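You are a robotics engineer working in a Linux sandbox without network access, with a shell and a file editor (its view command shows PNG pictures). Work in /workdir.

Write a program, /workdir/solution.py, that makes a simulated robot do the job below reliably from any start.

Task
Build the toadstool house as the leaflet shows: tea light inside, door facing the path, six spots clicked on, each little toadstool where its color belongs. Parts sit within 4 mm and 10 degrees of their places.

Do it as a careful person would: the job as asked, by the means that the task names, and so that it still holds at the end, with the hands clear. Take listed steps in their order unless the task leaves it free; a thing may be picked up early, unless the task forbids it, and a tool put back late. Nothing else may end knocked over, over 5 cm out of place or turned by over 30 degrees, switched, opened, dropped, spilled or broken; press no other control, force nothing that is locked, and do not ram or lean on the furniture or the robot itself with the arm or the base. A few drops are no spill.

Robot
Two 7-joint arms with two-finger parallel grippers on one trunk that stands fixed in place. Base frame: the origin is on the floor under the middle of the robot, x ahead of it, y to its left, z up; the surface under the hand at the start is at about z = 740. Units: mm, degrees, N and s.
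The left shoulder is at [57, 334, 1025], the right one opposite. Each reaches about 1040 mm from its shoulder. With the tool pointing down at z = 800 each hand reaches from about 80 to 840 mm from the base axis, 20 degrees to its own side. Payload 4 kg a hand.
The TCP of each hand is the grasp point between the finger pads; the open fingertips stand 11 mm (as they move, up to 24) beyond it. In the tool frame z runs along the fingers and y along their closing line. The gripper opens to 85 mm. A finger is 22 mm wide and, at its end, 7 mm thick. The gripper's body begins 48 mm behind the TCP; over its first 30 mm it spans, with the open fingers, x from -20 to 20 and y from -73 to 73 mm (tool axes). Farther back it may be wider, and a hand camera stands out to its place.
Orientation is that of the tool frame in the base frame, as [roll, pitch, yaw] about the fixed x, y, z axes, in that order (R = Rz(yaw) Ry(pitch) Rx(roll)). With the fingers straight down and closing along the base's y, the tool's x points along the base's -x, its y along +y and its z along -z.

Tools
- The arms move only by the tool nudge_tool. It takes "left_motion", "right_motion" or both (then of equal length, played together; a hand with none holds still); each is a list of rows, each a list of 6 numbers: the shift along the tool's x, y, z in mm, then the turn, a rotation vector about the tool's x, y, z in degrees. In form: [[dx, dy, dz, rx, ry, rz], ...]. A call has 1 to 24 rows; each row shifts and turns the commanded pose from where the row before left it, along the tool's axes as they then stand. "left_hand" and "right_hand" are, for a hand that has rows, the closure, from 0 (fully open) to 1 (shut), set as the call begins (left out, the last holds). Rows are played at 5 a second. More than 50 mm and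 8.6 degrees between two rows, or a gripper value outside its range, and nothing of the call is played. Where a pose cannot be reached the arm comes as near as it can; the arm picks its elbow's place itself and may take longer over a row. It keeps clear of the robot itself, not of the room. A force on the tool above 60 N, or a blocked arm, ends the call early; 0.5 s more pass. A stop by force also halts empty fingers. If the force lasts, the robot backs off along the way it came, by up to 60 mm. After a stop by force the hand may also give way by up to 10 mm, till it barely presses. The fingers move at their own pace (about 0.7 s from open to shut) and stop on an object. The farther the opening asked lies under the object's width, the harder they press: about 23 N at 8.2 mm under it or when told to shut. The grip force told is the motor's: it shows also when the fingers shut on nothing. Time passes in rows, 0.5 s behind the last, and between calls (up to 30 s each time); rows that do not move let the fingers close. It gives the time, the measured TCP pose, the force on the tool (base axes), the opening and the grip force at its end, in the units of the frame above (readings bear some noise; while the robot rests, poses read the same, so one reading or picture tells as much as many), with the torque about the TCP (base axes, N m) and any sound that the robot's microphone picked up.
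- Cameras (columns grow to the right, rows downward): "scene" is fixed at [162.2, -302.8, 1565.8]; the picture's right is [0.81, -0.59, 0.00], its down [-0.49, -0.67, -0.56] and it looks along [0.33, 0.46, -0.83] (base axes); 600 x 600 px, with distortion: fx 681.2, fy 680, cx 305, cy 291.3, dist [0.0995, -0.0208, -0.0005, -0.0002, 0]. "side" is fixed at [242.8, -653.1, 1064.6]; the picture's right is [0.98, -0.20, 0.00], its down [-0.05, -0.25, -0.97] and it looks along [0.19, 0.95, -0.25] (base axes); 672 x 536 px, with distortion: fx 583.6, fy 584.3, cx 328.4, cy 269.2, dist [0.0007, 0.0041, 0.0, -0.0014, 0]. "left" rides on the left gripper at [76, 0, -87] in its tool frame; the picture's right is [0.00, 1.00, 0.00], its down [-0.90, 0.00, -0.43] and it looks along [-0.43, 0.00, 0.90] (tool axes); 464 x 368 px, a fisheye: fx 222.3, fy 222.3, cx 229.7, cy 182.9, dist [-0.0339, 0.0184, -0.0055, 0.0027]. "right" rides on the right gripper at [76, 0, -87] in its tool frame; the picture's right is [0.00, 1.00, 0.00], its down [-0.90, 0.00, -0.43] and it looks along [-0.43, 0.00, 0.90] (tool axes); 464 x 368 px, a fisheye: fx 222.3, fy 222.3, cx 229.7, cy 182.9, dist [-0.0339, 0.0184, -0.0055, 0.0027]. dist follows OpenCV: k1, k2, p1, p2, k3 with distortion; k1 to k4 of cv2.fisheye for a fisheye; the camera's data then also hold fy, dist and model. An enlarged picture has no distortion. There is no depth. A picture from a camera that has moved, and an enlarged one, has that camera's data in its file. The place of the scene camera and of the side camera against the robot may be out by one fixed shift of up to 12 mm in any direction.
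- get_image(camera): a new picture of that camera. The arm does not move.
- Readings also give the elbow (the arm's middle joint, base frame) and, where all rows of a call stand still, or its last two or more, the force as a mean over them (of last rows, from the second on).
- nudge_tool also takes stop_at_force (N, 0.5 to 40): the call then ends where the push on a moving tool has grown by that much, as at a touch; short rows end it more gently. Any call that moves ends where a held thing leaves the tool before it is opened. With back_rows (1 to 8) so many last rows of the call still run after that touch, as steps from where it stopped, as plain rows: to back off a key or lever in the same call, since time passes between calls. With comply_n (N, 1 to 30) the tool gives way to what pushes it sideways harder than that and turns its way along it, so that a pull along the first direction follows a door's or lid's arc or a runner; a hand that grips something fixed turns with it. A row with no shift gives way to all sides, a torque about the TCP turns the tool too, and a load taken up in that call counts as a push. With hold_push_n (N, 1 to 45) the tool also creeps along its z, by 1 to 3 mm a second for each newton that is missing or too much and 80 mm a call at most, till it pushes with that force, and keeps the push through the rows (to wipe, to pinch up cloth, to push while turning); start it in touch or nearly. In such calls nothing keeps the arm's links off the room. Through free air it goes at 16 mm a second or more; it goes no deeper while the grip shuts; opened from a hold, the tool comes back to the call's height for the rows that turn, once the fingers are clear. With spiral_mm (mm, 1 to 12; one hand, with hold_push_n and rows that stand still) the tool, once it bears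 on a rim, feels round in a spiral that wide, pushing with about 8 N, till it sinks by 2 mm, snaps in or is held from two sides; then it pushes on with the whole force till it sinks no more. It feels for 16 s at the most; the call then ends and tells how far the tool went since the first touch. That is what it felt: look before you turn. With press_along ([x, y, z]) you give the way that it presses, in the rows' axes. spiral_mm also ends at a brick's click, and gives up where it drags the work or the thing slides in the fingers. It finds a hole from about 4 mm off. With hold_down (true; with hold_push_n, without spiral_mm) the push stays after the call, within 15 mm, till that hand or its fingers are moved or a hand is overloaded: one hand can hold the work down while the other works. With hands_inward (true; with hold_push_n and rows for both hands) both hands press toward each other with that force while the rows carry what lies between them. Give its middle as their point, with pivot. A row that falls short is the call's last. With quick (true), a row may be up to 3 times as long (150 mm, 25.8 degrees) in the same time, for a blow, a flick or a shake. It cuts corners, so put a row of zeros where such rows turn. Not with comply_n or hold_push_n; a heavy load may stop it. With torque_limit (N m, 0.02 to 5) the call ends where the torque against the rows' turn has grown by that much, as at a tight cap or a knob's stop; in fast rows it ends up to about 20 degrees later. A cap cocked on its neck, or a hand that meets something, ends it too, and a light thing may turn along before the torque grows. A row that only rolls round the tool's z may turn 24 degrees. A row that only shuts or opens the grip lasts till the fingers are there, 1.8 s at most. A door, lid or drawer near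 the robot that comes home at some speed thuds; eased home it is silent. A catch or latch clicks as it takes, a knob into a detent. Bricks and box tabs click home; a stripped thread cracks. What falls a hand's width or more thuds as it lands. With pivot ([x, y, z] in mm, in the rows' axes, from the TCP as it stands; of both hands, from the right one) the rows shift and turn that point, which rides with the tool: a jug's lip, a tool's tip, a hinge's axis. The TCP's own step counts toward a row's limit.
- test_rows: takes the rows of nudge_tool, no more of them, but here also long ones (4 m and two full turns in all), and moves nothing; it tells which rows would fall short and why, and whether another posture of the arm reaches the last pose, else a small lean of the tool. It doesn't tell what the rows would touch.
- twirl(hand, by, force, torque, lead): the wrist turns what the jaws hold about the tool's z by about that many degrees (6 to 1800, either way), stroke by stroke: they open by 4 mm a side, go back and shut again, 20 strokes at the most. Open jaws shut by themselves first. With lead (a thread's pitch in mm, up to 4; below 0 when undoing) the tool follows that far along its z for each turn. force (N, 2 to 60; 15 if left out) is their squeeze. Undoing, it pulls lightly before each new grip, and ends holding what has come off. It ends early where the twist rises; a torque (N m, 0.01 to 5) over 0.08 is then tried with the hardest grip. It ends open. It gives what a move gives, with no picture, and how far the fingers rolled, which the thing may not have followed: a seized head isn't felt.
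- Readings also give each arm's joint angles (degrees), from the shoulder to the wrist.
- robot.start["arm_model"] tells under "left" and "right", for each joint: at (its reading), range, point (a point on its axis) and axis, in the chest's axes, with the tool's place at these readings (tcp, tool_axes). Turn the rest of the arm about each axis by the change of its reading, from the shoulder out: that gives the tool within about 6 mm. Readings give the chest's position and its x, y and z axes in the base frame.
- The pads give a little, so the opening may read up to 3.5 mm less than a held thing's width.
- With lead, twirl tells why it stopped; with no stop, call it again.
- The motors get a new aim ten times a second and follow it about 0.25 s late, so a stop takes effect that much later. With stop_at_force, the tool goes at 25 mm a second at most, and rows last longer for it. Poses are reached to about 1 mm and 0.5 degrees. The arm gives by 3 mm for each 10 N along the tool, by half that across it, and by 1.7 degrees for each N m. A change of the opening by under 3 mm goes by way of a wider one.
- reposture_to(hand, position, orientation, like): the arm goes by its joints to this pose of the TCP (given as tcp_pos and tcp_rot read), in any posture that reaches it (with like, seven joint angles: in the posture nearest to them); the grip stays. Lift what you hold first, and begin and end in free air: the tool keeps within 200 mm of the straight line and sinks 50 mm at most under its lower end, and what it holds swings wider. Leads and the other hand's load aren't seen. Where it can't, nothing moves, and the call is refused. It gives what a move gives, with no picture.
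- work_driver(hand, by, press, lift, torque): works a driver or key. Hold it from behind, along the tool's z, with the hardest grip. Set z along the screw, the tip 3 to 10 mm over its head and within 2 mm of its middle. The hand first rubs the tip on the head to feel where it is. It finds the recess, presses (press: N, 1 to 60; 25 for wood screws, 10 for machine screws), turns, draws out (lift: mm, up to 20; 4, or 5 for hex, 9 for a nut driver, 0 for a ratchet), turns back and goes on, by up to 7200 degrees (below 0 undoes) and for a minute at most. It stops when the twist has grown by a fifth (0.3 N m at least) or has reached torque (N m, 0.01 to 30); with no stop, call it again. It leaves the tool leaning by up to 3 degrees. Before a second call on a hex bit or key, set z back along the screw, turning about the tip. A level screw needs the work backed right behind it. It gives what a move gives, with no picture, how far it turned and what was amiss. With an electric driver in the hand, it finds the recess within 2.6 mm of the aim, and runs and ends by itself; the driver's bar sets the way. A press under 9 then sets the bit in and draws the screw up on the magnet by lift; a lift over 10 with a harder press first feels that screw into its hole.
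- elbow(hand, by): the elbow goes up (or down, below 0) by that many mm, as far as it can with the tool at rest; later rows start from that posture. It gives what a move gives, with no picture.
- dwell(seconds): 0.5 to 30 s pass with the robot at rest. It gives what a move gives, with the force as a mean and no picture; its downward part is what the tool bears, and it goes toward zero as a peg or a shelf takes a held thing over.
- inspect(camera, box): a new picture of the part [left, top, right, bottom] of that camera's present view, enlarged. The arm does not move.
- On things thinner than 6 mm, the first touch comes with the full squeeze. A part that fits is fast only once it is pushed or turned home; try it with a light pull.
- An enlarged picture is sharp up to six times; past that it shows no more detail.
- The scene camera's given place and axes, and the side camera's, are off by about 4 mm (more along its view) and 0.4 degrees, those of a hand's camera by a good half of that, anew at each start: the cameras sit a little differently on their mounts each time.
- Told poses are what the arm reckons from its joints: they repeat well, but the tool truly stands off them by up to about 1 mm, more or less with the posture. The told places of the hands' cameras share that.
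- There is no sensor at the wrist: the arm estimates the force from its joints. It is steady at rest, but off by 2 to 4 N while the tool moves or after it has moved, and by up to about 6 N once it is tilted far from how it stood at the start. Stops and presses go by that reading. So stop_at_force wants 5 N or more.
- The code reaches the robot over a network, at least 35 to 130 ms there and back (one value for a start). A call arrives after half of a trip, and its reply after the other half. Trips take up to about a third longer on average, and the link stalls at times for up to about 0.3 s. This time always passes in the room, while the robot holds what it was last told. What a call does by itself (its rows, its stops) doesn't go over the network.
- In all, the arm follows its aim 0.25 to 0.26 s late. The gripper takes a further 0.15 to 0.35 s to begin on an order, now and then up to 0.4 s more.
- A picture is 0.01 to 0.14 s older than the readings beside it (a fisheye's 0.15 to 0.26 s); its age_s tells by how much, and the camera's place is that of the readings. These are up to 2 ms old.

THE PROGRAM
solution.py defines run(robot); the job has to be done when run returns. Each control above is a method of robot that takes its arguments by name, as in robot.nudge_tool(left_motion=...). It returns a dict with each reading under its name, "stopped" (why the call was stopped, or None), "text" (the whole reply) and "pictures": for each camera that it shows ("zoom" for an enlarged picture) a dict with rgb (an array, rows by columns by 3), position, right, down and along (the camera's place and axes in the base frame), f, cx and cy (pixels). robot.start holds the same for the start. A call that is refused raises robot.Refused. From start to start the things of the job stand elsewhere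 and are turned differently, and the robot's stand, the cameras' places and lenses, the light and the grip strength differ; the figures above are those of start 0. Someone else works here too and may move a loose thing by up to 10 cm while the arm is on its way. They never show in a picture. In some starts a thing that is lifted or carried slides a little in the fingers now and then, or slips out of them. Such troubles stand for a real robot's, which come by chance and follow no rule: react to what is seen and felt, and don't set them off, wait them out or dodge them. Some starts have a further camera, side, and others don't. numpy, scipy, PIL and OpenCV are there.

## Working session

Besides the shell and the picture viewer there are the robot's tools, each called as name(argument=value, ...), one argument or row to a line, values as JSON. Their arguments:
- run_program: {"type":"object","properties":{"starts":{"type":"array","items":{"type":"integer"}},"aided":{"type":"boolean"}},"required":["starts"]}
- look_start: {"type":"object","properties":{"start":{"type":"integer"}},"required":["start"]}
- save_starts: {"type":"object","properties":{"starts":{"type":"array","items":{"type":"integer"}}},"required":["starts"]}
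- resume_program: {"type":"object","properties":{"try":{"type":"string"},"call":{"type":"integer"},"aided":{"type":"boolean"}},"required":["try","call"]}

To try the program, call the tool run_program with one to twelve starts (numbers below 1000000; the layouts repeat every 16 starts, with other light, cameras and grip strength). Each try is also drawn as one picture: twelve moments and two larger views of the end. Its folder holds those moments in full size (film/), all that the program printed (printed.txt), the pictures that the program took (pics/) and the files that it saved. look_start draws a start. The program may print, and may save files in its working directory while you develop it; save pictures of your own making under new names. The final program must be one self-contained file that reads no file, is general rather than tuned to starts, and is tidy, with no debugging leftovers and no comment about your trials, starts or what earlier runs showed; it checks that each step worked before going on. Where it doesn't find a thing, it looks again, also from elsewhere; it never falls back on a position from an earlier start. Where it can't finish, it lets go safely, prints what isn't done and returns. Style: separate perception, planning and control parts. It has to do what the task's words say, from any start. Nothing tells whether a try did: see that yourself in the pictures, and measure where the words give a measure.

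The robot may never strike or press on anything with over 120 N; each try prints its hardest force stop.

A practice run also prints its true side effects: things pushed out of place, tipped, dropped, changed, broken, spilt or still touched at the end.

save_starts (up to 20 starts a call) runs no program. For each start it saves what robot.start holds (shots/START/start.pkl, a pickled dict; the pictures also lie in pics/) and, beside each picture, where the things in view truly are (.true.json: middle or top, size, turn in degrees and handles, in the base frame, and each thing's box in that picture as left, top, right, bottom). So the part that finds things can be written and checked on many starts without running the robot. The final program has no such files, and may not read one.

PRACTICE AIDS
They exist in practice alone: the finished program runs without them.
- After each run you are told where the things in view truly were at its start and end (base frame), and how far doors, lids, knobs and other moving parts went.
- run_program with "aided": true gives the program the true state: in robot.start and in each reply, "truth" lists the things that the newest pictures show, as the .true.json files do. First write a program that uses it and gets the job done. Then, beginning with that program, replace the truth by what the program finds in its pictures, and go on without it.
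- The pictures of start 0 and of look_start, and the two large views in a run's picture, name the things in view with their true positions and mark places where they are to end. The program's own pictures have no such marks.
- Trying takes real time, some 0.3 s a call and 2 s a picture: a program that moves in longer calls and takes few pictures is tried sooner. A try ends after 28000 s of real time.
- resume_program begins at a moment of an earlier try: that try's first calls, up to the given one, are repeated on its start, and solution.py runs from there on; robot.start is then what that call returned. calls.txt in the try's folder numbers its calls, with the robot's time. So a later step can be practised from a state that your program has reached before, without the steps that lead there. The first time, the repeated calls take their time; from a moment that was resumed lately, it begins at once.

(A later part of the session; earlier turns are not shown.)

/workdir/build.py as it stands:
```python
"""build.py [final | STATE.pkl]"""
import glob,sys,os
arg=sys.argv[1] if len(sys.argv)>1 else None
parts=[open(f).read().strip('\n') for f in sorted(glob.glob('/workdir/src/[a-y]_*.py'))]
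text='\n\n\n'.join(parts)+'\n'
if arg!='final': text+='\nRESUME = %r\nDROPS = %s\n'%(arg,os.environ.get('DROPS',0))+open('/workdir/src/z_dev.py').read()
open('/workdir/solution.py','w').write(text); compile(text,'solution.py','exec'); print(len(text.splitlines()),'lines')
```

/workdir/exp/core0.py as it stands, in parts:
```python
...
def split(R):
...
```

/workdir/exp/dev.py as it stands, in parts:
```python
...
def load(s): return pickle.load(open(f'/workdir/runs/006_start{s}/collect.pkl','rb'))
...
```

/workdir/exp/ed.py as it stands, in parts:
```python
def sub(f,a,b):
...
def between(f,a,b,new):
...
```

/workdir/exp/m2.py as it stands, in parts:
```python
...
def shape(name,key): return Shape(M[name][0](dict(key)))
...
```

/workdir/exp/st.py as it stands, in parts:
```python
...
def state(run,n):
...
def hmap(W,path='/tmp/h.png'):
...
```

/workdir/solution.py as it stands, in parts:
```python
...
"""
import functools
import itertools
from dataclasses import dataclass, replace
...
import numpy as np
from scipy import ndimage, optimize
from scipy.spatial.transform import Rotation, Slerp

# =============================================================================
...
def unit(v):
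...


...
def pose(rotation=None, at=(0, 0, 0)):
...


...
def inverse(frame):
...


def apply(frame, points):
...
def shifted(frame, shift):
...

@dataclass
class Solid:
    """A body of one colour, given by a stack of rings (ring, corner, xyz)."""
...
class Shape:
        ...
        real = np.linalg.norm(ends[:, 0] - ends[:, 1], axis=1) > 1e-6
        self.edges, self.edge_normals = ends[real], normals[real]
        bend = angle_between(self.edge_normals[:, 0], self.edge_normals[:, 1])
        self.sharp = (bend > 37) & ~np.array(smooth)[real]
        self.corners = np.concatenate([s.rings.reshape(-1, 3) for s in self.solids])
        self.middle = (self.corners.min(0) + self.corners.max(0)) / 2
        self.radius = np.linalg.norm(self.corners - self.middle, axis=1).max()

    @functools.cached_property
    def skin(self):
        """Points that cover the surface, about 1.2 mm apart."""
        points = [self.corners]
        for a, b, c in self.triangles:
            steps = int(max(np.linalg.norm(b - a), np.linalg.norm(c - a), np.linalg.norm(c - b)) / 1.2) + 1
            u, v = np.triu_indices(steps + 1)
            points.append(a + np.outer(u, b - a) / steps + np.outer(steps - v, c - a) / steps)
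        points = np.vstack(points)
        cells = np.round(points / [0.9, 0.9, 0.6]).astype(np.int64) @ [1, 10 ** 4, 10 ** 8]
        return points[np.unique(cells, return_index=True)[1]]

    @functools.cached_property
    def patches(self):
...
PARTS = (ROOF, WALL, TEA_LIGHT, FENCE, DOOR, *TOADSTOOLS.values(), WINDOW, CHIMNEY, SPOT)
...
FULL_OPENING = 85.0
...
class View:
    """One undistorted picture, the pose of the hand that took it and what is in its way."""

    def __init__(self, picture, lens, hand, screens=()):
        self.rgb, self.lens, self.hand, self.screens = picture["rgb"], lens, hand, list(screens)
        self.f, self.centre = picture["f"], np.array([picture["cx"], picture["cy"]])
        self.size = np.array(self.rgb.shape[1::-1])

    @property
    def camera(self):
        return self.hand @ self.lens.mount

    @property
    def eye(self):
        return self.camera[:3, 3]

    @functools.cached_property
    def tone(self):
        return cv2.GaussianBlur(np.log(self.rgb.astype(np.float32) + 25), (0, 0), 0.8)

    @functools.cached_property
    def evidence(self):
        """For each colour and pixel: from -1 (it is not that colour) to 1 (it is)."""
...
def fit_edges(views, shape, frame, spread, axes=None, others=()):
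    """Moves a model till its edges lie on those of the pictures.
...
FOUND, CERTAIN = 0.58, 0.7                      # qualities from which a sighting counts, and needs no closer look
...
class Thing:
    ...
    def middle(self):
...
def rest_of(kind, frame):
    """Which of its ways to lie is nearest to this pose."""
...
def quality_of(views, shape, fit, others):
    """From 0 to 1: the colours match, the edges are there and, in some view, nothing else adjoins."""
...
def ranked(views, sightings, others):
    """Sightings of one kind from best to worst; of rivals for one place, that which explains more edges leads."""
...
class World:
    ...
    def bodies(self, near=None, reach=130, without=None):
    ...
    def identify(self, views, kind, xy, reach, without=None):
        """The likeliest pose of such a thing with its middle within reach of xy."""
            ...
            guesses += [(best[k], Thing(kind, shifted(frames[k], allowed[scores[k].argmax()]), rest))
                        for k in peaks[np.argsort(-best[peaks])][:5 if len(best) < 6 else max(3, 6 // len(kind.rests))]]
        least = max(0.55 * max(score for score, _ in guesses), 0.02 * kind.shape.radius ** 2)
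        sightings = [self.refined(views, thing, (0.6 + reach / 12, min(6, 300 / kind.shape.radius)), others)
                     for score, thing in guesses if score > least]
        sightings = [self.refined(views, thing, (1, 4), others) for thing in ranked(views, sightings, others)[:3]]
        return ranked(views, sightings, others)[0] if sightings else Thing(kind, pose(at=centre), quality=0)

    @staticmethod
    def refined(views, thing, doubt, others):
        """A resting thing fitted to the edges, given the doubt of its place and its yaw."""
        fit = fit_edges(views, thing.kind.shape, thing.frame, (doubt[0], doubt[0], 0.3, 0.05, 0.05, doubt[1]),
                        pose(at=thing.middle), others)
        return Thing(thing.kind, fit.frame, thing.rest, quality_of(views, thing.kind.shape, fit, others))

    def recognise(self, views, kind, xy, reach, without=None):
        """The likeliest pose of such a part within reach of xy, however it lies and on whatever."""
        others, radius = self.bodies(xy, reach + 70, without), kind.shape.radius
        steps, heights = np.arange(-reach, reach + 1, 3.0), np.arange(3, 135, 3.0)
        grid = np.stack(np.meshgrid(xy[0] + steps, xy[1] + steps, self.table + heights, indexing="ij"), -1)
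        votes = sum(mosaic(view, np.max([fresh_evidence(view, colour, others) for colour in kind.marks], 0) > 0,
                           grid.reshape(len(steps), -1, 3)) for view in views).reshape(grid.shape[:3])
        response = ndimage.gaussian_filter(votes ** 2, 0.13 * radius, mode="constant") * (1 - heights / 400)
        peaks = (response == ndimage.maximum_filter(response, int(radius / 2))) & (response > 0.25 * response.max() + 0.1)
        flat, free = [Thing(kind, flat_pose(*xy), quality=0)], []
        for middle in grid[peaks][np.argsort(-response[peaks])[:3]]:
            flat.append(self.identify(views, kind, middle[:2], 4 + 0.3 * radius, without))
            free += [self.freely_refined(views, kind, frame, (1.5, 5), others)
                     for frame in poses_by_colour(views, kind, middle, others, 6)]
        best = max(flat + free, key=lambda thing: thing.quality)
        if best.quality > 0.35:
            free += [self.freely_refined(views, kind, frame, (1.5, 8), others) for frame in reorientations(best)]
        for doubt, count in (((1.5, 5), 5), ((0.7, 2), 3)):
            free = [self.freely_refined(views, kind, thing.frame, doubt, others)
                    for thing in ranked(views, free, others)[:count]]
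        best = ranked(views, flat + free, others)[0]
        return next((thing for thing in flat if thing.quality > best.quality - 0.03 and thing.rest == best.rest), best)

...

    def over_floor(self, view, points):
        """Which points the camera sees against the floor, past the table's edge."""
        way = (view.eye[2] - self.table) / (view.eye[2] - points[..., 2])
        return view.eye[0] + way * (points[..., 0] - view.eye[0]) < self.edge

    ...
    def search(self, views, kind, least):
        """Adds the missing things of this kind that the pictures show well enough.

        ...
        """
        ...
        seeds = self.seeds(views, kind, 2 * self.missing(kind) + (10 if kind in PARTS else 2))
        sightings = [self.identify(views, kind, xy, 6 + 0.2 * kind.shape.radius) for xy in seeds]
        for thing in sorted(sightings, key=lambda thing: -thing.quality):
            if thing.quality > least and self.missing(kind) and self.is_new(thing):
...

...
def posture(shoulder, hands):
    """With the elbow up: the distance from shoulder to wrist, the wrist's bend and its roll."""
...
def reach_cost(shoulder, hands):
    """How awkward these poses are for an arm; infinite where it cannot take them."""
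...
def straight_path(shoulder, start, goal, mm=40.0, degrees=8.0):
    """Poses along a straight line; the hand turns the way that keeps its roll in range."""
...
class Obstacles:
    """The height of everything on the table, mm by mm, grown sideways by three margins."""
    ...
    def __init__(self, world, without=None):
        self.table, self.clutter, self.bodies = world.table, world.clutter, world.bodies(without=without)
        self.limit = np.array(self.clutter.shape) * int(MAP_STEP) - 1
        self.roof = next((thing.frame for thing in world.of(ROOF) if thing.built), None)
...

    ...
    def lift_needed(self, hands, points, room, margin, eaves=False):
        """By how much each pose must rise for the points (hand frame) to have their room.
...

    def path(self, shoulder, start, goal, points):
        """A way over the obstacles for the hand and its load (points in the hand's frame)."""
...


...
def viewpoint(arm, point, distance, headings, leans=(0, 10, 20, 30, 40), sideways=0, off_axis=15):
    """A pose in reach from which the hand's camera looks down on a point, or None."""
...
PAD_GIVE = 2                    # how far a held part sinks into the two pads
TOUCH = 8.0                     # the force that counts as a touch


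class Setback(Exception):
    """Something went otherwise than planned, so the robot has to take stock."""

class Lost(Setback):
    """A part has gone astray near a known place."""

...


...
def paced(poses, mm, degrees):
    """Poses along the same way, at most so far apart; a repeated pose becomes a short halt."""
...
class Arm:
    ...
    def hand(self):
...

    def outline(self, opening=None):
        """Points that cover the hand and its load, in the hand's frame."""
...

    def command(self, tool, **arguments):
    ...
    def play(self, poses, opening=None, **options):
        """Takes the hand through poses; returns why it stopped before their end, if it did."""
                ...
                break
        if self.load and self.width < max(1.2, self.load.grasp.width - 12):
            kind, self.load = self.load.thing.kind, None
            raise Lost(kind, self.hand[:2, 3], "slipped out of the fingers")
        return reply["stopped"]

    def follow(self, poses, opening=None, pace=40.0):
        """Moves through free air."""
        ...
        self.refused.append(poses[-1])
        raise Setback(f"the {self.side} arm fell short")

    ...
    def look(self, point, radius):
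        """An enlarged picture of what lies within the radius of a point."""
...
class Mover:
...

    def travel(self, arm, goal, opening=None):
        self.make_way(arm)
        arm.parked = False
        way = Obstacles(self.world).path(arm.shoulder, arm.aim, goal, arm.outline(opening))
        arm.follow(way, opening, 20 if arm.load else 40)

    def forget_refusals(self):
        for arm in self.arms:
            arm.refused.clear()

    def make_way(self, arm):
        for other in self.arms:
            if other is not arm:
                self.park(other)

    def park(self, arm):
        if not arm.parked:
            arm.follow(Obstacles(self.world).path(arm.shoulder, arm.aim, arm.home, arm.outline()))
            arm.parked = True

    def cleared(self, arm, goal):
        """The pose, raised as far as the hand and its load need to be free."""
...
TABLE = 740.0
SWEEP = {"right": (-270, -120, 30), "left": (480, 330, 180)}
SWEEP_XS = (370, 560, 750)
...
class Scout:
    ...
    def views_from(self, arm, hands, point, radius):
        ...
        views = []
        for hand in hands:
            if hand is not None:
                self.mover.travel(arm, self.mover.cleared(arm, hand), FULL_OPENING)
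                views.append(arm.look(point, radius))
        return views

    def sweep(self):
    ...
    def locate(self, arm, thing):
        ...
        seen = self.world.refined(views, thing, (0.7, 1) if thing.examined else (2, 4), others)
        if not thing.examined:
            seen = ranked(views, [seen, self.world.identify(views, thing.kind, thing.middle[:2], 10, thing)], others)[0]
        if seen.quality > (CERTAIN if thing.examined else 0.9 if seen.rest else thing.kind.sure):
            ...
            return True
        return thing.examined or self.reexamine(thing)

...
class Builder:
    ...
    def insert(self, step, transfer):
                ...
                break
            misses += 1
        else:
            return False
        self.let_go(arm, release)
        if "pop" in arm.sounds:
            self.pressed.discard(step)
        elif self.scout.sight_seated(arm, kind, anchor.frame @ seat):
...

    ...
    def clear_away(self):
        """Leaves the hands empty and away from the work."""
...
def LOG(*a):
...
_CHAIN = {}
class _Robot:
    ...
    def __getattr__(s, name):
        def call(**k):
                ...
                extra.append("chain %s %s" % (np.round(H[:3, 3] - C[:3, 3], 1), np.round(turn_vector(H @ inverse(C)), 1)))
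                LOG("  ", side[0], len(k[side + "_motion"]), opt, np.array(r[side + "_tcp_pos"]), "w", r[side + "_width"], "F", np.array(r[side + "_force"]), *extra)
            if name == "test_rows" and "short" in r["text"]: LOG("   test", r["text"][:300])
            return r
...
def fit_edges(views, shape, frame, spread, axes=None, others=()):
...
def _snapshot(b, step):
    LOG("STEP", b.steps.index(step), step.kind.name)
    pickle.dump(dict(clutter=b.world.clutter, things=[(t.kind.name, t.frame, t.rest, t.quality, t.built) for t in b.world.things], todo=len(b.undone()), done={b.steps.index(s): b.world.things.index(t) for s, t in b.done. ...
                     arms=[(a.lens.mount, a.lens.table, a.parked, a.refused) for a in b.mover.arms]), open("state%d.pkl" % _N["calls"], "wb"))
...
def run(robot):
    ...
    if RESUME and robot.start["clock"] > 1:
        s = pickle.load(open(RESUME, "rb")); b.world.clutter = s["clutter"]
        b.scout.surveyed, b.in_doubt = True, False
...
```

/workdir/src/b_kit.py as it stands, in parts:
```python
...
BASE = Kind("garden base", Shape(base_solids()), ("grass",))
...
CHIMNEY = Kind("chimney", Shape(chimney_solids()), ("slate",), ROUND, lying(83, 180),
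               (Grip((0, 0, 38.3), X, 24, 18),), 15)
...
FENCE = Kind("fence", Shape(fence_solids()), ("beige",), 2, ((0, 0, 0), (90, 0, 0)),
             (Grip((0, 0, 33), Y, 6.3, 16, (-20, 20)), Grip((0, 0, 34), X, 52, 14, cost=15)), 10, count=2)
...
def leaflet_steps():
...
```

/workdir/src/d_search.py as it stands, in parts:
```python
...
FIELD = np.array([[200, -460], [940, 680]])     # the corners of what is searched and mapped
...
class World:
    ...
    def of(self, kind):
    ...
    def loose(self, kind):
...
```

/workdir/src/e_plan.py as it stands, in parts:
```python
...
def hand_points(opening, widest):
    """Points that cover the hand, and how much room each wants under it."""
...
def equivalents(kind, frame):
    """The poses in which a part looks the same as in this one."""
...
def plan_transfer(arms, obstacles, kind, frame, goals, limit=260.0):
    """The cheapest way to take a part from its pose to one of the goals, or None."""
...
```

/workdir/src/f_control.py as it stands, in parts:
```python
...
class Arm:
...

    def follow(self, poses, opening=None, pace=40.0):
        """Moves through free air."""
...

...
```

View /tmp/o.png

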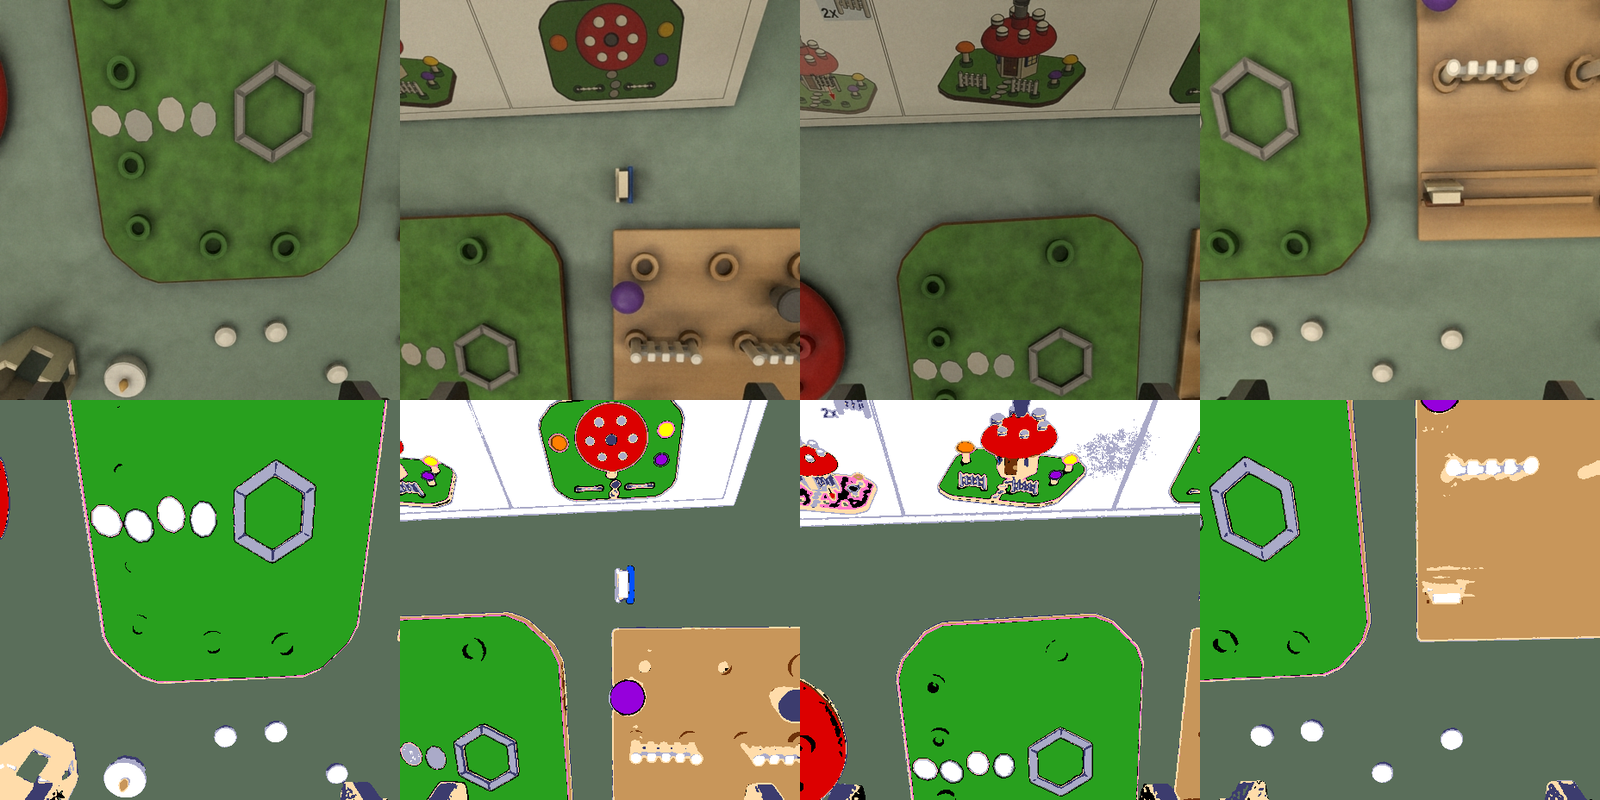

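```bash
cd /workdir; cp -r src src_bak_014; cat exp/ed.py; cat > /tmp/e.py <<'E'
exec(open('/workdir/exp/ed.py').read())
# ---- perception
sub('a','from scipy import ndimage, optimize\n','from scipy import ndimage, optimize\nfrom scipy.spatial import cKDTree\n')
sub('a','''    @functools.cached_property
    def patches(self):''','''    @functools.cached_property
    def skin_tree(self):
        return cKDTree(self.skin)

    @functools.cached_property
    def patches(self):''')
sub('d','''        if best.quality > 0.35:
            free +=''','''        if best.quality > 0.35:
            flat.append(self.identify(views, kind, best.middle[:2], 4, without))
            free +=''')
between('d','''    @staticmethod
    def freely_refined''','''    def over_floor''','''    def freely_refined(self, views, kind, frame, doubt, others):
        """A part fitted to the edges in any pose; one in which nothing bears it counts for less."""
        fit = fit_edges(views, kind.shape, frame, np.repeat(doubt, 3), pose(at=apply(frame, kind.shape.middle)), others)
        quality = quality_of(views, kind.shape, fit, others) * (1 if self.bears(kind.shape, fit.frame, others) else 0.8)
        return Thing(kind, fit.frame, rest_of(kind, fit.frame), quality)

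    def bears(self, shape, frame, others):
        """Whether a model in this pose touches the table or one of the other bodies."""
        skin = apply(frame, shape.skin[::len(shape.skin) // 1000 + 1])
        gaps = (other.skin_tree.query(apply(inverse(at), skin), distance_upper_bound=2)[0].min() for other, at in others)
        return shape.lowest(frame) < self.table + 1.3 or any(gap < 2 for gap in gaps)

''')
sub('d','''        sightings = [self.identify(views, kind, xy, 6 + 0.2 * kind.shape.radius) for xy in seeds]
''','''        reach = 6 + 0.2 * kind.shape.radius
        sightings = [self.identify(views, kind, xy, reach) for xy in seeds]
        if kind not in PARTS:
            sightings = [self.identify(views, kind, thing.middle[:2], reach) for thing in sightings]
''')
between('g','''        if not thing.examined:
            seen = ranked''','''        return thing.examined or self.reexamine''','''        sure = thing.examined and seen.quality > CERTAIN
        if not sure:
            seen = ranked(views, [seen, self.world.identify(views, thing.kind, thing.middle[:2], 10, thing)], others)[0]
        if sure or seen.quality > (0.9 if seen.rest else thing.kind.sure):
            thing.frame, thing.rest, thing.quality = seen.frame, seen.rest, seen.quality
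            return True
''')
# ---- control
sub('f','''class Lost(Setback):''','''class OutOfReach(Setback):
    """An arm could not get to a pose."""


class Lost(Setback):''')
sub('f','''TOUCH = 8.0                     # the force that counts as a touch
''','''TOUCH = 8.0                     # the force that counts as a touch
USUAL_POSTURE = (0, 30, 0, 85, 0, 75, 0)        # joint angles with the elbow up, all far from their ends
''')
sub('f','''    def outline(self, opening=None):''','''    @property
    def twisted(self):
        """Whether the shoulder has gone over to a posture that soon runs into the joints' ends."""
        swing, raising, twist = self.readings[self.side + "_joint angles"][:3]
        return raising < 0 or max(abs(swing), abs(twist)) > 125

    def outline(self, opening=None):''')
sub('f','''        if self.load and self.width < max(1.2, self.load.grasp.width - 12):
            kind, self.load = self.load.thing.kind, None
            raise Lost(kind, self.hand[:2, 3], "slipped out of the fingers")
        return reply["stopped"]
''','''        self.check_load(reply)
        return reply["stopped"]

    def check_load(self, reply):
        if self.load and (self.width < max(1.2, self.load.grasp.width - 12) or "left the tool" in str(reply["stopped"])):
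            kind, self.load = self.load.thing.kind, None
            raise Lost(kind, self.hand[:2, 3], "slipped out of the fingers")

    def untwist(self):
        """Rises over everything, then goes home by the joints and into the usual posture."""
        rise = max(self.home[2, 3] - self.aim[2, 3], 0)
        self.play(paced([self.aim, shifted(self.aim, Z * rise)], 30, 8)[1:])
        self.aim, self.fixes = self.hand, 1
        if self.aim[2, 3] > self.home[2, 3] - 80:
            orientation = Rotation.from_matrix(self.home[:3, :3]).as_euler("xyz", degrees=True)
            reply = self.command("reposture_to", hand=self.side, position=self.home[:3, 3].tolist(),
                                 orientation=orientation.tolist(), like=list(USUAL_POSTURE))
            self.readings.update(reply)
            self.aim = self.hand
            self.check_load(reply)
''')
sub('f','''        raise Setback(f"the {self.side} arm fell short")''','''        raise OutOfReach(f"the {self.side} arm fell short")''')
between('f','''    def travel(self''','''    def forget_refusals''','''    def travel(self, arm, goal, opening=None):
        self.make_way(arm)
        arm.parked = False
        self.go(arm, goal, opening)

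    def go(self, arm, goal, opening=None):
        """Moves over the obstacles; an arm that is twisted or falls short starts anew from its usual posture."""
        def follow_path():
            way = Obstacles(self.world).path(arm.shoulder, arm.aim, goal, arm.outline(opening), arm.load is not None)
            arm.follow(way, opening, 20 if arm.load else 40)

        if not arm.twisted:
            try:
                return follow_path()
            except OutOfReach:
                arm.refused.pop()
        arm.untwist()
        follow_path()

''')
sub('f','''            arm.follow(Obstacles(self.world).path(arm.shoulder, arm.aim, arm.home, arm.outline()))
''','''            self.go(arm, arm.home)
''')
sub('g','''        for hand in hands:
            if hand is not None:
                self.mover.travel(arm, self.mover.cleared(arm, hand), FULL_OPENING)
                views.append(arm.look(point, radius))
''','''        for hand in hands:
            if hand is not None:
                with contextlib.suppress(OutOfReach):
                    self.mover.travel(arm, self.mover.cleared(arm, hand), FULL_OPENING)
                    views.append(arm.look(point, radius))
''')
sub('a','import functools\n','import contextlib\nimport functools\n')
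# ---- planning
between('e','''    def path(self''','''@dataclass
class Grasp''','''    def path(self, shoulder, start, goal, points, loaded):
        """A way for the hand and its load (points in the hand's frame); a load goes round rather than over."""
        straight = np.array(straight_path(shoulder, start, goal, 12, 4))
        hands = self.raised(straight, points)
        climb = hands[:, 2, 3].max() - max(start[2, 3], goal[2, 3])
        if loaded and climb > 30:
            sideways = np.sin(np.linspace(0, np.pi, len(hands)))[:, None] * unit(np.cross(Z, goal[:3, 3] - start[:3, 3]))
            ways = [hands]
            for bow in (-240, -180, -120, -60, 60, 120, 180, 240):
                ways.append(self.raised(np.array([*map(shifted, straight, bow * sideways)]), points))
            hands = min(ways, key=lambda way: self.hazard(shoulder, way))
        return [start, hands[0], *hands, hands[-1], goal]

    def raised(self, hands, points):
        """A row of poses lifted over the obstacles, in one rise and one descent."""
        lifts = self.lift_needed(hands, points, 12, 8).clip(0)
        lowest = (points @ hands[:, 2, :3].T).min(0) + hands[:, 2, 3]
        from_ends = np.minimum(*[np.linalg.norm(hands[:, :2, 3] - end[:2, 3], axis=1) for end in hands[[0, -1]]])
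        lifts = np.maximum(lifts, (self.cruise - lowest) * (from_ends > 20))
        heights, result = hands[:, 2, 3] + ndimage.maximum_filter1d(lifts, 5), hands.copy()
        result[:, 2, 3] = np.minimum(np.maximum.accumulate(heights), np.maximum.accumulate(heights[::-1])[::-1])
        return result

    def hazard(self, shoulder, hands):
        """What speaks against a way for a load: its length, its height, the table's edge and the arm's reach."""
        places = hands[:, :3, 3]
        risks = (1 + ((places[:, 2] - self.cruise - 40).clip(0) / 25) ** 2
                 + ((self.edge + 120 - places[:, 0]).clip(0) / 25) ** 2 + reach_cost(shoulder, hands) / 5)
        return np.sum(risks * (np.linalg.norm(np.gradient(places, axis=0), axis=1) + 1))


''')
sub('e','''        self.table, self.clutter, self.bodies = world.table, world.clutter, world.bodies(without=without)
''','''        self.table, self.edge, self.clutter = world.table, world.edge, world.clutter
        self.bodies = world.bodies(without=without)
''')
sub('h','''            misses += 1
        else:
            return False
''','''            misses += 1
            if misses == 5:
                return False
        else:
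            return False
''')
sub('z','''"w", r[side + "_width"], "F"''','''"J", np.round(r[side + "_joint angles"]).astype(int), "w", r[side + "_width"], "F"''')
sub('z','''            if name == "test_rows"''','''            if name == "reposture_to": LOG("   REPOSTURE", k["hand"], r["stopped"], np.array(r[k["hand"] + "_tcp_pos"]), np.round(r[k["hand"] + "_joint angles"])); _CHAIN.pop(k["hand"], None)
            if name == "test_rows"''')
sub('z','''pickle.dump(dict(clutter=b.world.clutter,''','''pickle.dump(dict(clutter=b.world.clutter, edge=b.world.edge,''')
sub('z','''b.world.clutter = s["clutter"]''','''b.world.clutter, b.world.edge = s["clutter"], s.get("edge", 270)''')
E
python3 /tmp/e.py; cat > exp/t_posture.py <<'E'

def run(robot):
    b = Builder(_Robot(robot)); m = b.mover; rng = np.random.default_rng(int(robot.start["left_tcp_pos"][0] * 10))
    b.world.clutter[:] = 150
    for rnd in range(3):
        for arm in m.arms[::-1]:
            goals = [viewpoint(arm, np.array([x, y, TABLE + 5]), 315, (0,), off_axis=12) for row, y in enumerate(SWEEP[arm.side]) for x in SWEEP_XS[::-1 if row % 2 else 1]]
            for k in range(2):
                p = np.array([rng.uniform(300, 700), np.sign(arm.shoulder[1]) * rng.uniform(-50, 450), TABLE + 130])
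                outward = np.degrees(np.arctan2(*(p - arm.shoulder)[1::-1]))
                goals += [viewpoint(arm, p, 190, outward + h * np.array([1, 0.8]), off_axis=33) for h in (-130, -45, 45, 130)]
            for g in goals:
                if g is None: continue
                try: m.travel(arm, m.cleared(arm, g), 85)
                except Setback as s: print(s)
    b.clear_away()
E
python3 build.py; cat exp/t_posture.py >> solution.py; python3 -c "import solution" 2>&1 | tail -3; rm -f log.txt
```

```text
def sub(f,a,b):
    f='/workdir/src/'+F[f] if f in F else f; s=open(f).read(); assert s.count(a)==1,(f,a,s.count(a)); open(f,'w').write(s.replace(a,b))
def between(f,a,b,new):
    f='/workdir/src/'+F[f] if f in F else f; s=open(f).read(); assert s.count(a)==1,(f,a,s.count(a)); i=s.index(a); j=s.index(b,i) if b else len(s); open(f,'w').write(s[:i]+new+s[j:])
import os
F={n[0]:n for n in os.listdir('/workdir/src') if n.endswith('.py')}
2380 lines
```

run_program(
  starts=[23,39,22,12],
  aided=true,
)

```text
start 23: the program ran to its end; ended at 390 s after 123 calls; force stops 0; side effects: none; picture: runs/016_start23/film.png
truly, at the start (base frame, mm): garden base middle [393.0, 254.0, 751.0], turned 88.0 degrees; battery tea light middle [659.0, 351.0, 758.0], turned -133.0 degrees; house wall middle [350.0, 471.0, 771.0], turned 57.0 degrees; door panel middle [465.0, 79.0, 776.0], turned -90.0 degrees; window panel middle [561.0, 148.0, 757.0], turned 110.0 degrees; window panel middle [377.0, 51.0, 757.0], turned 88.0 degrees; toadstool roof middle [607.0, 516.0, 768.0], turned -21.0 degrees; chimney middle [584.0, 201.0, 761.0], turned 63.0 degrees; little toadstool middle [311.0, -115.0, 763.0], turned 52.0 degrees; little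 toadstool middle [498.0, -100.0, 760.0], turned 48.0 degrees; little toadstool middle [391.0, -56.0, 758.0], turned -35.0 degrees; picket fence middle [535.0, 54.0, 772.0], turned -90.0 degrees; picket fence middle [535.0, -34.0, 772.0], turned -90.0 degrees; roof spot middle [339.0, 89.0, 746.0], turned -96.0 degrees; roof spot middle [286.0, -64.0, 746.0], turned -34.0 degrees; roof spot middle [427.0, -108.0, 746.0], turned 131.0 degrees
truly, at the end (base frame, mm): garden base middle [393.0, 254.0, 751.0], turned 88.0 degrees; battery tea light middle [659.0, 351.0, 758.0], turned -133.0 degrees; house wall middle [350.0, 471.0, 771.0], turned 57.0 degrees; door panel middle [465.0, 79.0, 776.0], turned -90.0 degrees; window panel middle [561.0, 148.0, 757.0], turned 110.0 degrees; window panel middle [377.0, 51.0, 757.0], turned 88.0 degrees; toadstool roof middle [607.0, 516.0, 768.0], turned -21.0 degrees; chimney middle [584.0, 201.0, 761.0], turned 63.0 degrees; little toadstool middle [311.0, -115.0, 763.0], turned 52.0 degrees; little toadstool middle [498.0, -100.0, 760.0], turned 48.0 degrees; little toadstool middle [391.0, -56.0, 758.0], turned -35.0 degrees; picket fence middle [535.0, 54.0, 772.0], turned -90.0 degrees; picket fence middle [535.0, -34.0, 772.0], turned -90.0 degrees; roof spot middle [339.0, 89.0, 746.0], turned -96.0 degrees; roof spot middle [286.0, -64.0, 746.0], turned -34.0 degrees; roof spot middle [427.0, -108.0, 746.0], turned 131.0 degrees

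start 39: the program ran to its end; ended at 393 s after 121 calls; force stops 0; side effects: none; picture: runs/016_start39/film.png
truly, at the start (base frame, mm): garden base middle [393.0, 254.0, 751.0], turned 88.0 degrees; battery tea light middle [659.0, 351.0, 758.0], turned -133.0 degrees; house wall middle [350.0, 471.0, 771.0], turned 57.0 degrees; door panel middle [465.0, 79.0, 776.0], turned -90.0 degrees; window panel middle [561.0, 148.0, 757.0], turned 110.0 degrees; window panel middle [377.0, 51.0, 757.0], turned 88.0 degrees; toadstool roof middle [607.0, 516.0, 768.0], turned -21.0 degrees; chimney middle [584.0, 201.0, 761.0], turned 63.0 degrees; little toadstool middle [311.0, -115.0, 763.0], turned 53.0 degrees; little toadstool middle [498.0, -100.0, 760.0], turned 48.0 degrees; little toadstool middle [391.0, -55.0, 758.0], turned -35.0 degrees; picket fence middle [535.0, 54.0, 772.0], turned -90.0 degrees; picket fence middle [535.0, -34.0, 772.0], turned -90.0 degrees; roof spot middle [339.0, 89.0, 746.0], turned -96.0 degrees; roof spot middle [286.0, -64.0, 746.0], turned -34.0 degrees; roof spot middle [427.0, -108.0, 746.0], turned 131.0 degrees
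truly, at the end (base frame, mm): garden base middle [393.0, 254.0, 751.0], turned 88.0 degrees; battery tea light middle [659.0, 351.0, 758.0], turned -133.0 degrees; house wall middle [350.0, 471.0, 771.0], turned 57.0 degrees; door panel middle [465.0, 79.0, 776.0], turned -90.0 degrees; window panel middle [561.0, 148.0, 757.0], turned 110.0 degrees; window panel middle [377.0, 51.0, 757.0], turned 88.0 degrees; toadstool roof middle [607.0, 516.0, 768.0], turned -21.0 degrees; chimney middle [584.0, 201.0, 761.0], turned 63.0 degrees; little toadstool middle [311.0, -115.0, 763.0], turned 53.0 degrees; little toadstool middle [498.0, -100.0, 760.0], turned 48.0 degrees; little toadstool middle [391.0, -55.0, 758.0], turned -35.0 degrees; picket fence middle [535.0, 54.0, 772.0], turned -90.0 degrees; picket fence middle [535.0, -34.0, 772.0], turned -90.0 degrees; roof spot middle [339.0, 89.0, 746.0], turned -96.0 degrees; roof spot middle [286.0, -64.0, 746.0], turned -34.0 degrees; roof spot middle [427.0, -108.0, 746.0], turned 131.0 degrees

start 22: the program ran to its end; ended at 397 s after 124 calls; force stops 0; side effects: none; picture: runs/016_start22/film.png
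truly, at the start (base frame, mm): garden base middle [659.0, 193.0, 751.0], turned -94.0 degrees; battery tea light middle [593.0, 516.0, 758.0], turned -18.0 degrees; house wall middle [506.0, 437.0, 771.0], turned -113.0 degrees; door panel middle [615.0, 29.0, 776.0], turned -90.0 degrees; window panel middle [437.0, -104.0, 746.0], turned -179.0 degrees; window panel middle [535.0, -128.0, 757.0], turned -24.0 degrees; toadstool roof middle [743.0, 426.0, 768.0], turned 128.0 degrees; chimney middle [481.0, 2.0, 761.0], turned -176.0 degrees; little toadstool middle [628.0, -148.0, 763.0], turned 27.0 degrees; little toadstool middle [837.0, 169.0, 760.0], turned -55.0 degrees; little toadstool middle [472.0, 73.0, 758.0], turned -70.0 degrees; picket fence middle [685.0, 4.0, 772.0], turned -90.0 degrees; picket fence middle [685.0, -84.0, 772.0], turned -90.0 degrees; roof spot middle [539.0, -85.0, 746.0], turned -147.0 degrees; roof spot middle [443.0, -61.0, 746.0], turned 15.0 degrees; roof spot middle [494.0, -162.0, 746.0], turned 68.0 degrees
truly, at the end (base frame, mm): garden base middle [659.0, 193.0, 751.0], turned -94.0 degrees; battery tea light middle [593.0, 516.0, 758.0], turned -18.0 degrees; house wall middle [506.0, 437.0, 771.0], turned -113.0 degrees; door panel middle [615.0, 29.0, 776.0], turned -90.0 degrees; window panel middle [437.0, -104.0, 746.0], turned -179.0 degrees; window panel middle [535.0, -128.0, 757.0], turned -24.0 degrees; toadstool roof middle [743.0, 426.0, 768.0], turned 128.0 degrees; chimney middle [481.0, 2.0, 761.0], turned -176.0 degrees; little toadstool middle [628.0, -148.0, 763.0], turned 27.0 degrees; little toadstool middle [837.0, 169.0, 760.0], turned -55.0 degrees; little toadstool middle [472.0,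 73.0, 758.0], turned -70.0 degrees; picket fence middle [685.0, 4.0, 772.0], turned -90.0 degrees; picket fence middle [685.0, -84.0, 772.0], turned -90.0 degrees; roof spot middle [539.0, -85.0, 746.0], turned -147.0 degrees; roof spot middle [443.0, -61.0, 746.0], turned 15.0 degrees; roof spot middle [494.0, -162.0, 746.0], turned 68.0 degrees

start 12: the program ran to its end; ended at 403 s after 126 calls; force stops 0; side effects: none; picture: runs/016_start12/film.png
truly, at the start (base frame, mm): garden base middle [530.0, 150.0, 751.0], turned -90.0 degrees; battery tea light middle [456.0, 384.0, 758.0], turned 7.0 degrees; house wall middle [365.0, 53.0, 771.0], turned -168.0 degrees; door panel middle [515.0, -21.0, 776.0], turned -90.0 degrees; window panel middle [671.0, 218.0, 757.0], turned 150.0 degrees; window panel middle [335.0, 184.0, 757.0], turned -108.0 degrees; toadstool roof middle [672.0, 401.0, 768.0], turned 8.0 degrees; chimney middle [763.0, -200.0, 761.0], turned 170.0 degrees; little toadstool middle [459.0, -20.0, 763.0], turned 147.0 degrees; little toadstool middle [725.0, -82.0, 760.0], turned -33.0 degrees; little toadstool middle [357.0, -87.0, 758.0], turned -46.0 degrees; picket fence middle [585.0, -46.0, 772.0], turned -90.0 degrees; picket fence middle [585.0, -134.0, 772.0], turned -90.0 degrees; roof spot middle [378.0, 269.0, 746.0], turned 171.0 degrees; roof spot middle [407.0, 312.0, 746.0], turned 83.0 degrees; roof spot middle [404.0, -22.0, 746.0], turned 47.0 degrees
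truly, at the end (base frame, mm): garden base middle [530.0, 150.0, 751.0], turned -90.0 degrees; battery tea light middle [456.0, 384.0, 758.0], turned 7.0 degrees; house wall middle [365.0, 53.0, 771.0], turned -168.0 degrees; door panel middle [515.0, -21.0, 776.0], turned -90.0 degrees; window panel middle [671.0, 218.0, 757.0], turned 150.0 degrees; window panel middle [335.0, 184.0, 757.0], turned -108.0 degrees; toadstool roof middle [672.0, 401.0, 768.0], turned 8.0 degrees; chimney middle [763.0, -200.0, 761.0], turned 170.0 degrees; little toadstool middle [459.0, -20.0, 763.0], turned 147.0 degrees; little toadstool middle [725.0, -82.0, 760.0], turned -33.0 degrees; little toadstool middle [357.0, -87.0, 758.0], turned -46.0 degrees; picket fence middle [585.0, -46.0, 772.0], turned -90.0 degrees; picket fence middle [585.0, -134.0, 772.0], turned -90.0 degrees; roof spot middle [378.0, 269.0, 746.0], turned 171.0 degrees; roof spot middle [407.0, 312.0, 746.0], turned 83.0 degrees; roof spot middle [404.0, -22.0, 746.0], turned 47.0 degrees
```

```bash
cd /workdir; for s in 23 39 22 12; do echo == $s; grep -nE "REPOS|SETBACK|out of reach" runs/016_start$s/log.txt | cut -c1-260; done; grep -v err runs/016_start23/log.txt | sed -E 's/\{.*\}//; s/ w 8.*//' | head -48; python3 - <<'E'
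import re,glob,numpy as np
for f in glob.glob('/workdir/runs/016_*/log.txt'):
    J=np.array([[*map(int,m.split())] for m in re.findall(r' J \[([^\]]*)\]',open(f).read())]); print(f[-18:],J.min(0),J.max(0))
E
```

```text
== 23
2:  10 c4    REPOSTURE left None [ 330.1  534.5 1049.6] [-33.   5.   4. 101.  -0.  74.  38.]
== 39
== 22
== 12
1:   7 c3    l 24 {} [ 425.7  421.9 1019.4] J [  31   66  126  100  -56  117 -176] w 85.1 F [0.2 0.9 0.2] left hand out of reach, approached as far as the arm can: row 14 (row 14: joint 6, 7 at its end (1 is at the shoulder); short by 11.0 mm and 7.0 degrees) 
2:   7 c4    l 4 {} [ 425.   422.8 1019.3] J [  31   66  126  100  -56  117 -175] w 85.1 F [0.6 0.7 0.5] left hand out of reach, approached as far as the arm can: row 1 (row 1: joint 6, 7 at its end (1 is at the shoulder); short by 12.0 mm and 7.0 degrees) cha
3:   8 c5    l 14 {} [ 424.4  423.6 1018.4] J [  32   66  127  101  -56  117 -176] w 85.1 F [0.9 0.2 0.4] left hand out of reach, approached as far as the arm can: row 1 (row 1: joint 6, 7 at its end (1 is at the shoulder); short by 10.0 mm and 7.0 degrees) ch
4:   8 c5 SETBACK the left arm fell short
5:  10 c6    l 2 {} [ 423.1  424.5 1026.4] J [  31   65  127  100  -56  117 -176] w 85.1 F [ 0.   0.8 -1.7] left hand out of reach, approached as far as the arm can: row 1 (row 1: joint 6, 7 at its end (1 is at the shoulder); short by 9.0 mm and 0.0 degrees) c
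6:  21 c7    REPOSTURE left None [ 330.3  534.3 1049.9] [-35.   5.   2. 101.  -0.  74.  38.]
   4 c3    l 1  [ 412.9  353.5 1079.5] J [119 -46  68  95  43 101 132]
  10 c4    REPOSTURE left None [ 330.1  534.5 1049.6] [-33.   5.   4. 101.  -0.  74.  38.]
  12 c5    l 5  [ 330.1  534.4 1049.8] J [-33   5   4 101   0  74  38]
  18 c6    r 24  [ 361.2 -253.3  971.5] J [ 31   5  19 116  -2  59   0]
  20 c7    r 4  [ 360.6 -269.   965. ] J [ 30   5  20 118  -2  57  -8]
  23 c8    r 10  [ 550.5 -269.8  965.4] J [ 22  30  24  84 -12  69   4]
  25 c9    r 9  [ 701.5 -273.7  960. ] J [ 16  43  23  61 -18  69   5]
  29 c10    r 9  [ 703.5 -130.7  960.6] J [ 26  48  22  51 -18  73  -8]
  33 c11    r 9  [ 550.2 -120.1  966. ] J [ 36  35  24  75 -14  73 -12]
  36 c12    r 10  [ 360.7 -119.9  966.4] J [ 53  13  22 108  -6  60 -28]
  38 c13    r 9  [360.5  30.3 966.1] J [ 63  26  19  89  -9  66 -42]
  40 c14    r 10  [550.3  30.5 965.8] J [ 44  46  20  54 -14  82 -28]
  42 c15    r 9  [706.1  11.9 961.1] J [ 31  60  18  24 -17  87 -24]
  46 c16    r 14  [505.2 -64.2 942.7] J [ 51  36  35  81 -21  70 -84]
  49 c17    r 13  [522.9 -43.2 942.5] J [ 42  37  19  75 -12  70 -34]
  53 c18    r 17  [500.2 -10.5 941.8] J [35 37 -2 74  2 69 42]
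  56 c19    r 13  [475.1 -19.  942.5] J [ 27  35 -16  80  10  68  93]
  61 c20    r 24  [607.7 -34.4 942. ] J [ 38  49  24  53 -18  82 -53]
  64 c21    r 11  [660.1 -40.6 941.6] J [  35   58   35   35  -29   92 -118]
  66 c22    r 16  [681.1 -27.3 944.8] J [ 34  51  22  47 -19  74 -34]
  70 c23    r 17  [662.2   8.  945.1] J [31 50  6 48 -5 72 46]
  72 c24    r 16  [639.4  -3.2 942.4] J [ 26  57 -10  34   9  89 125]
  79 c25    r 24  [ 328.8 -533.9 1051. ] J [-10   4  30 102  -2  75  41]
  81 c26    r 1  [ 328.9 -533.7 1051. ] J [-10   4  30 102  -2  75  41]
  83 c27    l 8  [360.1 478.9 967.3] J [-27   9   0 112   0  58  27]
  85 c28    l 10  [550.6 479.2 966.7] J [-19  31  -4  79   2  70  16]
  88 c29    l 9  [703.1 471.6 962.1] J [-14  45  -3  56   2  69  12]
  90 c30    l 9  [702.1 329.3 961.2] J [-1 42 -2 60  2 67 -1]
  92 c31    l 9  [550.9 329.9 966.4] J [-2 28 -3 84  2 67 -1]
  95 c32    l 10  [360.5 329.3 966.3] J [ -4   5  -4 118   0  57   0]
  97 c33    l 9  [360.8 179.2 966.3] J [ 14  10 -15 112   3  58 -30]
 100 c34    l 10  [550.9 179.8 966.3] J [ 11  32 -10  78   6  70 -22]
 103 c35    l 9  [703.4 188.3 961.2] J [  9  45  -8  55   7  70 -16]
 108 c36    l 24  [313.   78.2 943.2] J [  0  25 -61 110  25  60  97]
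 110 c37    l 3  [303.5  74.6 943.2] J [  0  25 -62 111  26  59 100]
 114 c38    l 16  [332.4  49.5 942.7] J [ 18  22 -37 105  15  58  27]
 117 c39    l 17  [360.7  78.6 943. ] J [ 28  19 -15 105   6  57 -48]
 121 c40    l 16  [333.6 106.4 942.9] J [  40   13    2  112    0   55 -125]
 125 c41    l 24  [501.  160.4 942.8] J [  1  31 -31  89  17  64  48]
 128 c42    l 7  [535.9 172.3 942.2] J [ -5  37 -39  83  24  69  82]
 130 c43    l 13  [564.3 171.3 942.2] J [  4  37 -23  77  15  69  32]
 133 c44    l 17  [576.4 210.3 942.6] J [ 12  34   0  78   0  68 -42]
 136 c45    l 13  [552.2 224.5 942.3] J [ 20  31  13  84  -7  66 -94]
 140 c46    l 16  [ 330.3  534.7 1050.3] J [-53   6 -17 100   2  74  35]
 144 c47    r 12  [ 360.  -269.2  965.9] J [ 16   6   5 117  -1  58 -10]
 146 c48    r 10  [ 550.6 -269.4  965.8] J [13 29 10 83 -5 68 -2]
 148 c49    r 9  [ 702.6 -273.5  960.7] J [ 9 43 10 60 -8 68 -1]
 152 c50    r 9  [ 703.3 -131.4  961.1] J [ 21  47   9  51  -7  72 -13]
16_start12/log.txt [ -96    4 -103   24  -56   54 -176] [ 52  66 127 118  54 117 111]
16_start22/log.txt [ -80    2  -70   23  -14   54 -130] [ 63  64  24 118  41  97 119]
16_start39/log.txt [ -47    1  -46   24  -37   52 -122] [ 62  62  51 127  33  94 128]
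16_start23/log.txt [ -93  -46  -73   24  -29   52 -129] [119  60  68 122  47 101 132]
```

```bash
cd /workdir; cat > /tmp/e.py <<'E'
exec(open('/workdir/exp/ed.py').read())
between('f','''    def untwist(self):''','''    def follow(self''','''    def untwist(self):
        """Rises over everything, then goes home by the joints and into the usual posture, if it can."""
        rise = max(self.home[2, 3] - self.aim[2, 3], 0)
        self.play(paced([self.aim, shifted(self.aim, Z * rise)], 30, 8)[1:])
        if self.hand[2, 3] > self.home[2, 3] - 80:
            angles = Rotation.from_matrix(self.home[:3, :3]).as_euler("xyz", degrees=True)
            with contextlib.suppress(self.robot.Refused):
                self.readings.update(self.robot.reposture_to(hand=self.side, position=self.home[:3, 3].tolist(),
                                                             orientation=angles.tolist(), like=list(USUAL_POSTURE)))
        self.aim, self.fixes = self.hand, 1
        self.check_load()

''')
sub('f','''        self.check_load(reply)
        return reply["stopped"]

    def check_load(self, reply):
        if self.load and (self.width < max(1.2, self.load.grasp.width - 12) or "left the tool" in str(reply["stopped"])):
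''','''        self.check_load()
        return reply["stopped"]

    def check_load(self):
        if self.load and (self.width < max(1.2, self.load.grasp.width - 12)
                          or "left the tool" in str(self.readings["stopped"])):
''')
E
python3 /tmp/e.py; sed -n '/def play/,/def feel_to/p' src/f_control.py
cat > /tmp/t2.py <<'E'
exec(open('/workdir/exp/st.py').read())
import os
ims=[]
for run in ('014_start16','014_start21','014_start26','014_start31','013_start1','013_start2'):
    ns=sorted(int(f.split('state')[-1][:-4]) for f in glob.glob(f'/workdir/runs/{run}/state*.pkl'))
    for n in ns:
        W,A=state(run+'/',n)
        if W.of(CHIMNEY) and W.of(CHIMNEY)[0].built: break
    W.edge=FIELD[0][0]+2*np.argmax(W.clutter.max(1)>=0)
    im=np.ascontiguousarray(hmap(W)); 
    def px(p): return (int(im.shape[1]-1-(p[1]-FIELD[0][1])),int(im.shape[0]-1-(p[0]-FIELD[0][0])))
    for step in leaflet_steps()[13:]:
        for th in W.loose(step.kind)[:1] if step.kind is not FENCE else W.loose(FENCE)[int(step.seat[0,3]>0):][:1]:
            o=Obstacles(W,th); t=plan_transfer(A,o,step.kind,th.frame,equivalents(step.kind,W.of(BASE)[0].frame@step.seat),110)
            if not t: continue
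            pts=np.vstack([hand_points(round(t.grasp.width),round(t.grasp.width))[0],apply(inverse(t.grasp.hand),step.kind.shape.skin[::3])])
            a=shifted(t.taking,t.retreat); b=shifted(t.leaving,Z*32); b=shifted(b,Z*max(0,o.lift_needed(b,pts,12,8)))
            t0=time.time(); w0=np.array(o.path(t.arm.shoulder,a,b,pts,False)); w1=np.array(o.path(t.arm.shoulder,a,b,pts,True))
            print(run,step.kind.name,'top %.0f -> %.0f'%(w0[:,2,3].max(),w1[:,2,3].max()),'ends %.0f %.0f'%(a[2,3],b[2,3]),'%.1fs'%(time.time()-t0))
            cv2.polylines(im,[np.array([px(p) for p in w0[:,:3,3]])],False,(150,150,150),2); cv2.polylines(im,[np.array([px(p) for p in w1[:,:3,3]])],False,(255,255,255),3)
    ims.append(im)
cv2.imwrite('/tmp/o.png',cv2.resize(np.vstack([np.hstack(ims[k:k+2]) for k in (0,2,4)]),None,fx=.6,fy=.6,interpolation=cv2.INTER_AREA)[...,::-1])
E
OMP_NUM_THREADS=1 python3 /tmp/t2.py
```

```text
    def play(self, poses, opening=None, **options):
        """Takes the hand through poses; returns why it stopped before their end, if it did."""
        if opening is not None:
            options[self.side + "_hand"] = float(np.clip(1 - opening / STROKE, 0, 1))
        for first in range(0, len(poses), 24):
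            way = [self.aim, *poses[first:first + 24]]
            reply = self.command("nudge_tool", **{self.side + "_motion": rows_through(way)}, **options)
            self.readings.update(reply)
            self.sounds += str(reply.get("heard", ""))
            self.aim = way[-1]
            if reply["stopped"]:
                self.aim, self.fixes = self.hand, 1
                break
        self.check_load()
        return reply["stopped"]

    def check_load(self):
        if self.load and (self.width < max(1.2, self.load.grasp.width - 12)
                          or "left the tool" in str(self.readings["stopped"])):
            kind, self.load = self.load.thing.kind, None
            raise Lost(kind, self.hand[:2, 3], "slipped out of the fingers")

    def untwist(self):
        """Rises over everything, then goes home by the joints and into the usual posture, if it can."""
        rise = max(self.home[2, 3] - self.aim[2, 3], 0)
        self.play(paced([self.aim, shifted(self.aim, Z * rise)], 30, 8)[1:])
        if self.hand[2, 3] > self.home[2, 3] - 80:
            angles = Rotation.from_matrix(self.home[:3, :3]).as_euler("xyz", degrees=True)
            with contextlib.suppress(self.robot.Refused):
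                self.readings.update(self.robot.reposture_to(hand=self.side, position=self.home[:3, 3].tolist(),
                                                             orientation=angles.tolist(), like=list(USUAL_POSTURE)))
        self.aim, self.fixes = self.hand, 1
        self.check_load()

    def follow(self, poses, opening=None, pace=40.0):
        """Moves through free air."""
        for way in (poses, poses[-1:]):
            stopped = self.play(paced([self.aim, *way, way[-1]], pace, 8)[1:], opening)
            if stopped:
                raise Setback(f"the {self.side} arm {stopped}")
            error = inverse(self.aim) @ self.hand
            if max(gap_between(self.aim, self.hand)) < 3:
                self.fixes = min(self.fixes + 1, 4)
                self.aim = self.aim @ small_motion(np.r_[error[:3, 3], turn_vector(error)] / self.fixes)
                return
            self.aim, self.fixes = self.hand, 1
        self.refused.append(poses[-1])
        raise OutOfReach(f"the {self.side} arm fell short")

    def feel_to(self, goal, force=TOUCH, pace=5.0):Traceback (most recent call last):
  File "/tmp/t2.py", line 7, in <module>
    W,A=state(run+'/',n)
        ~~~~~^^^^^^^^^^^
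  File "<string>", line 6, in state
IndexError: list index out of range
```

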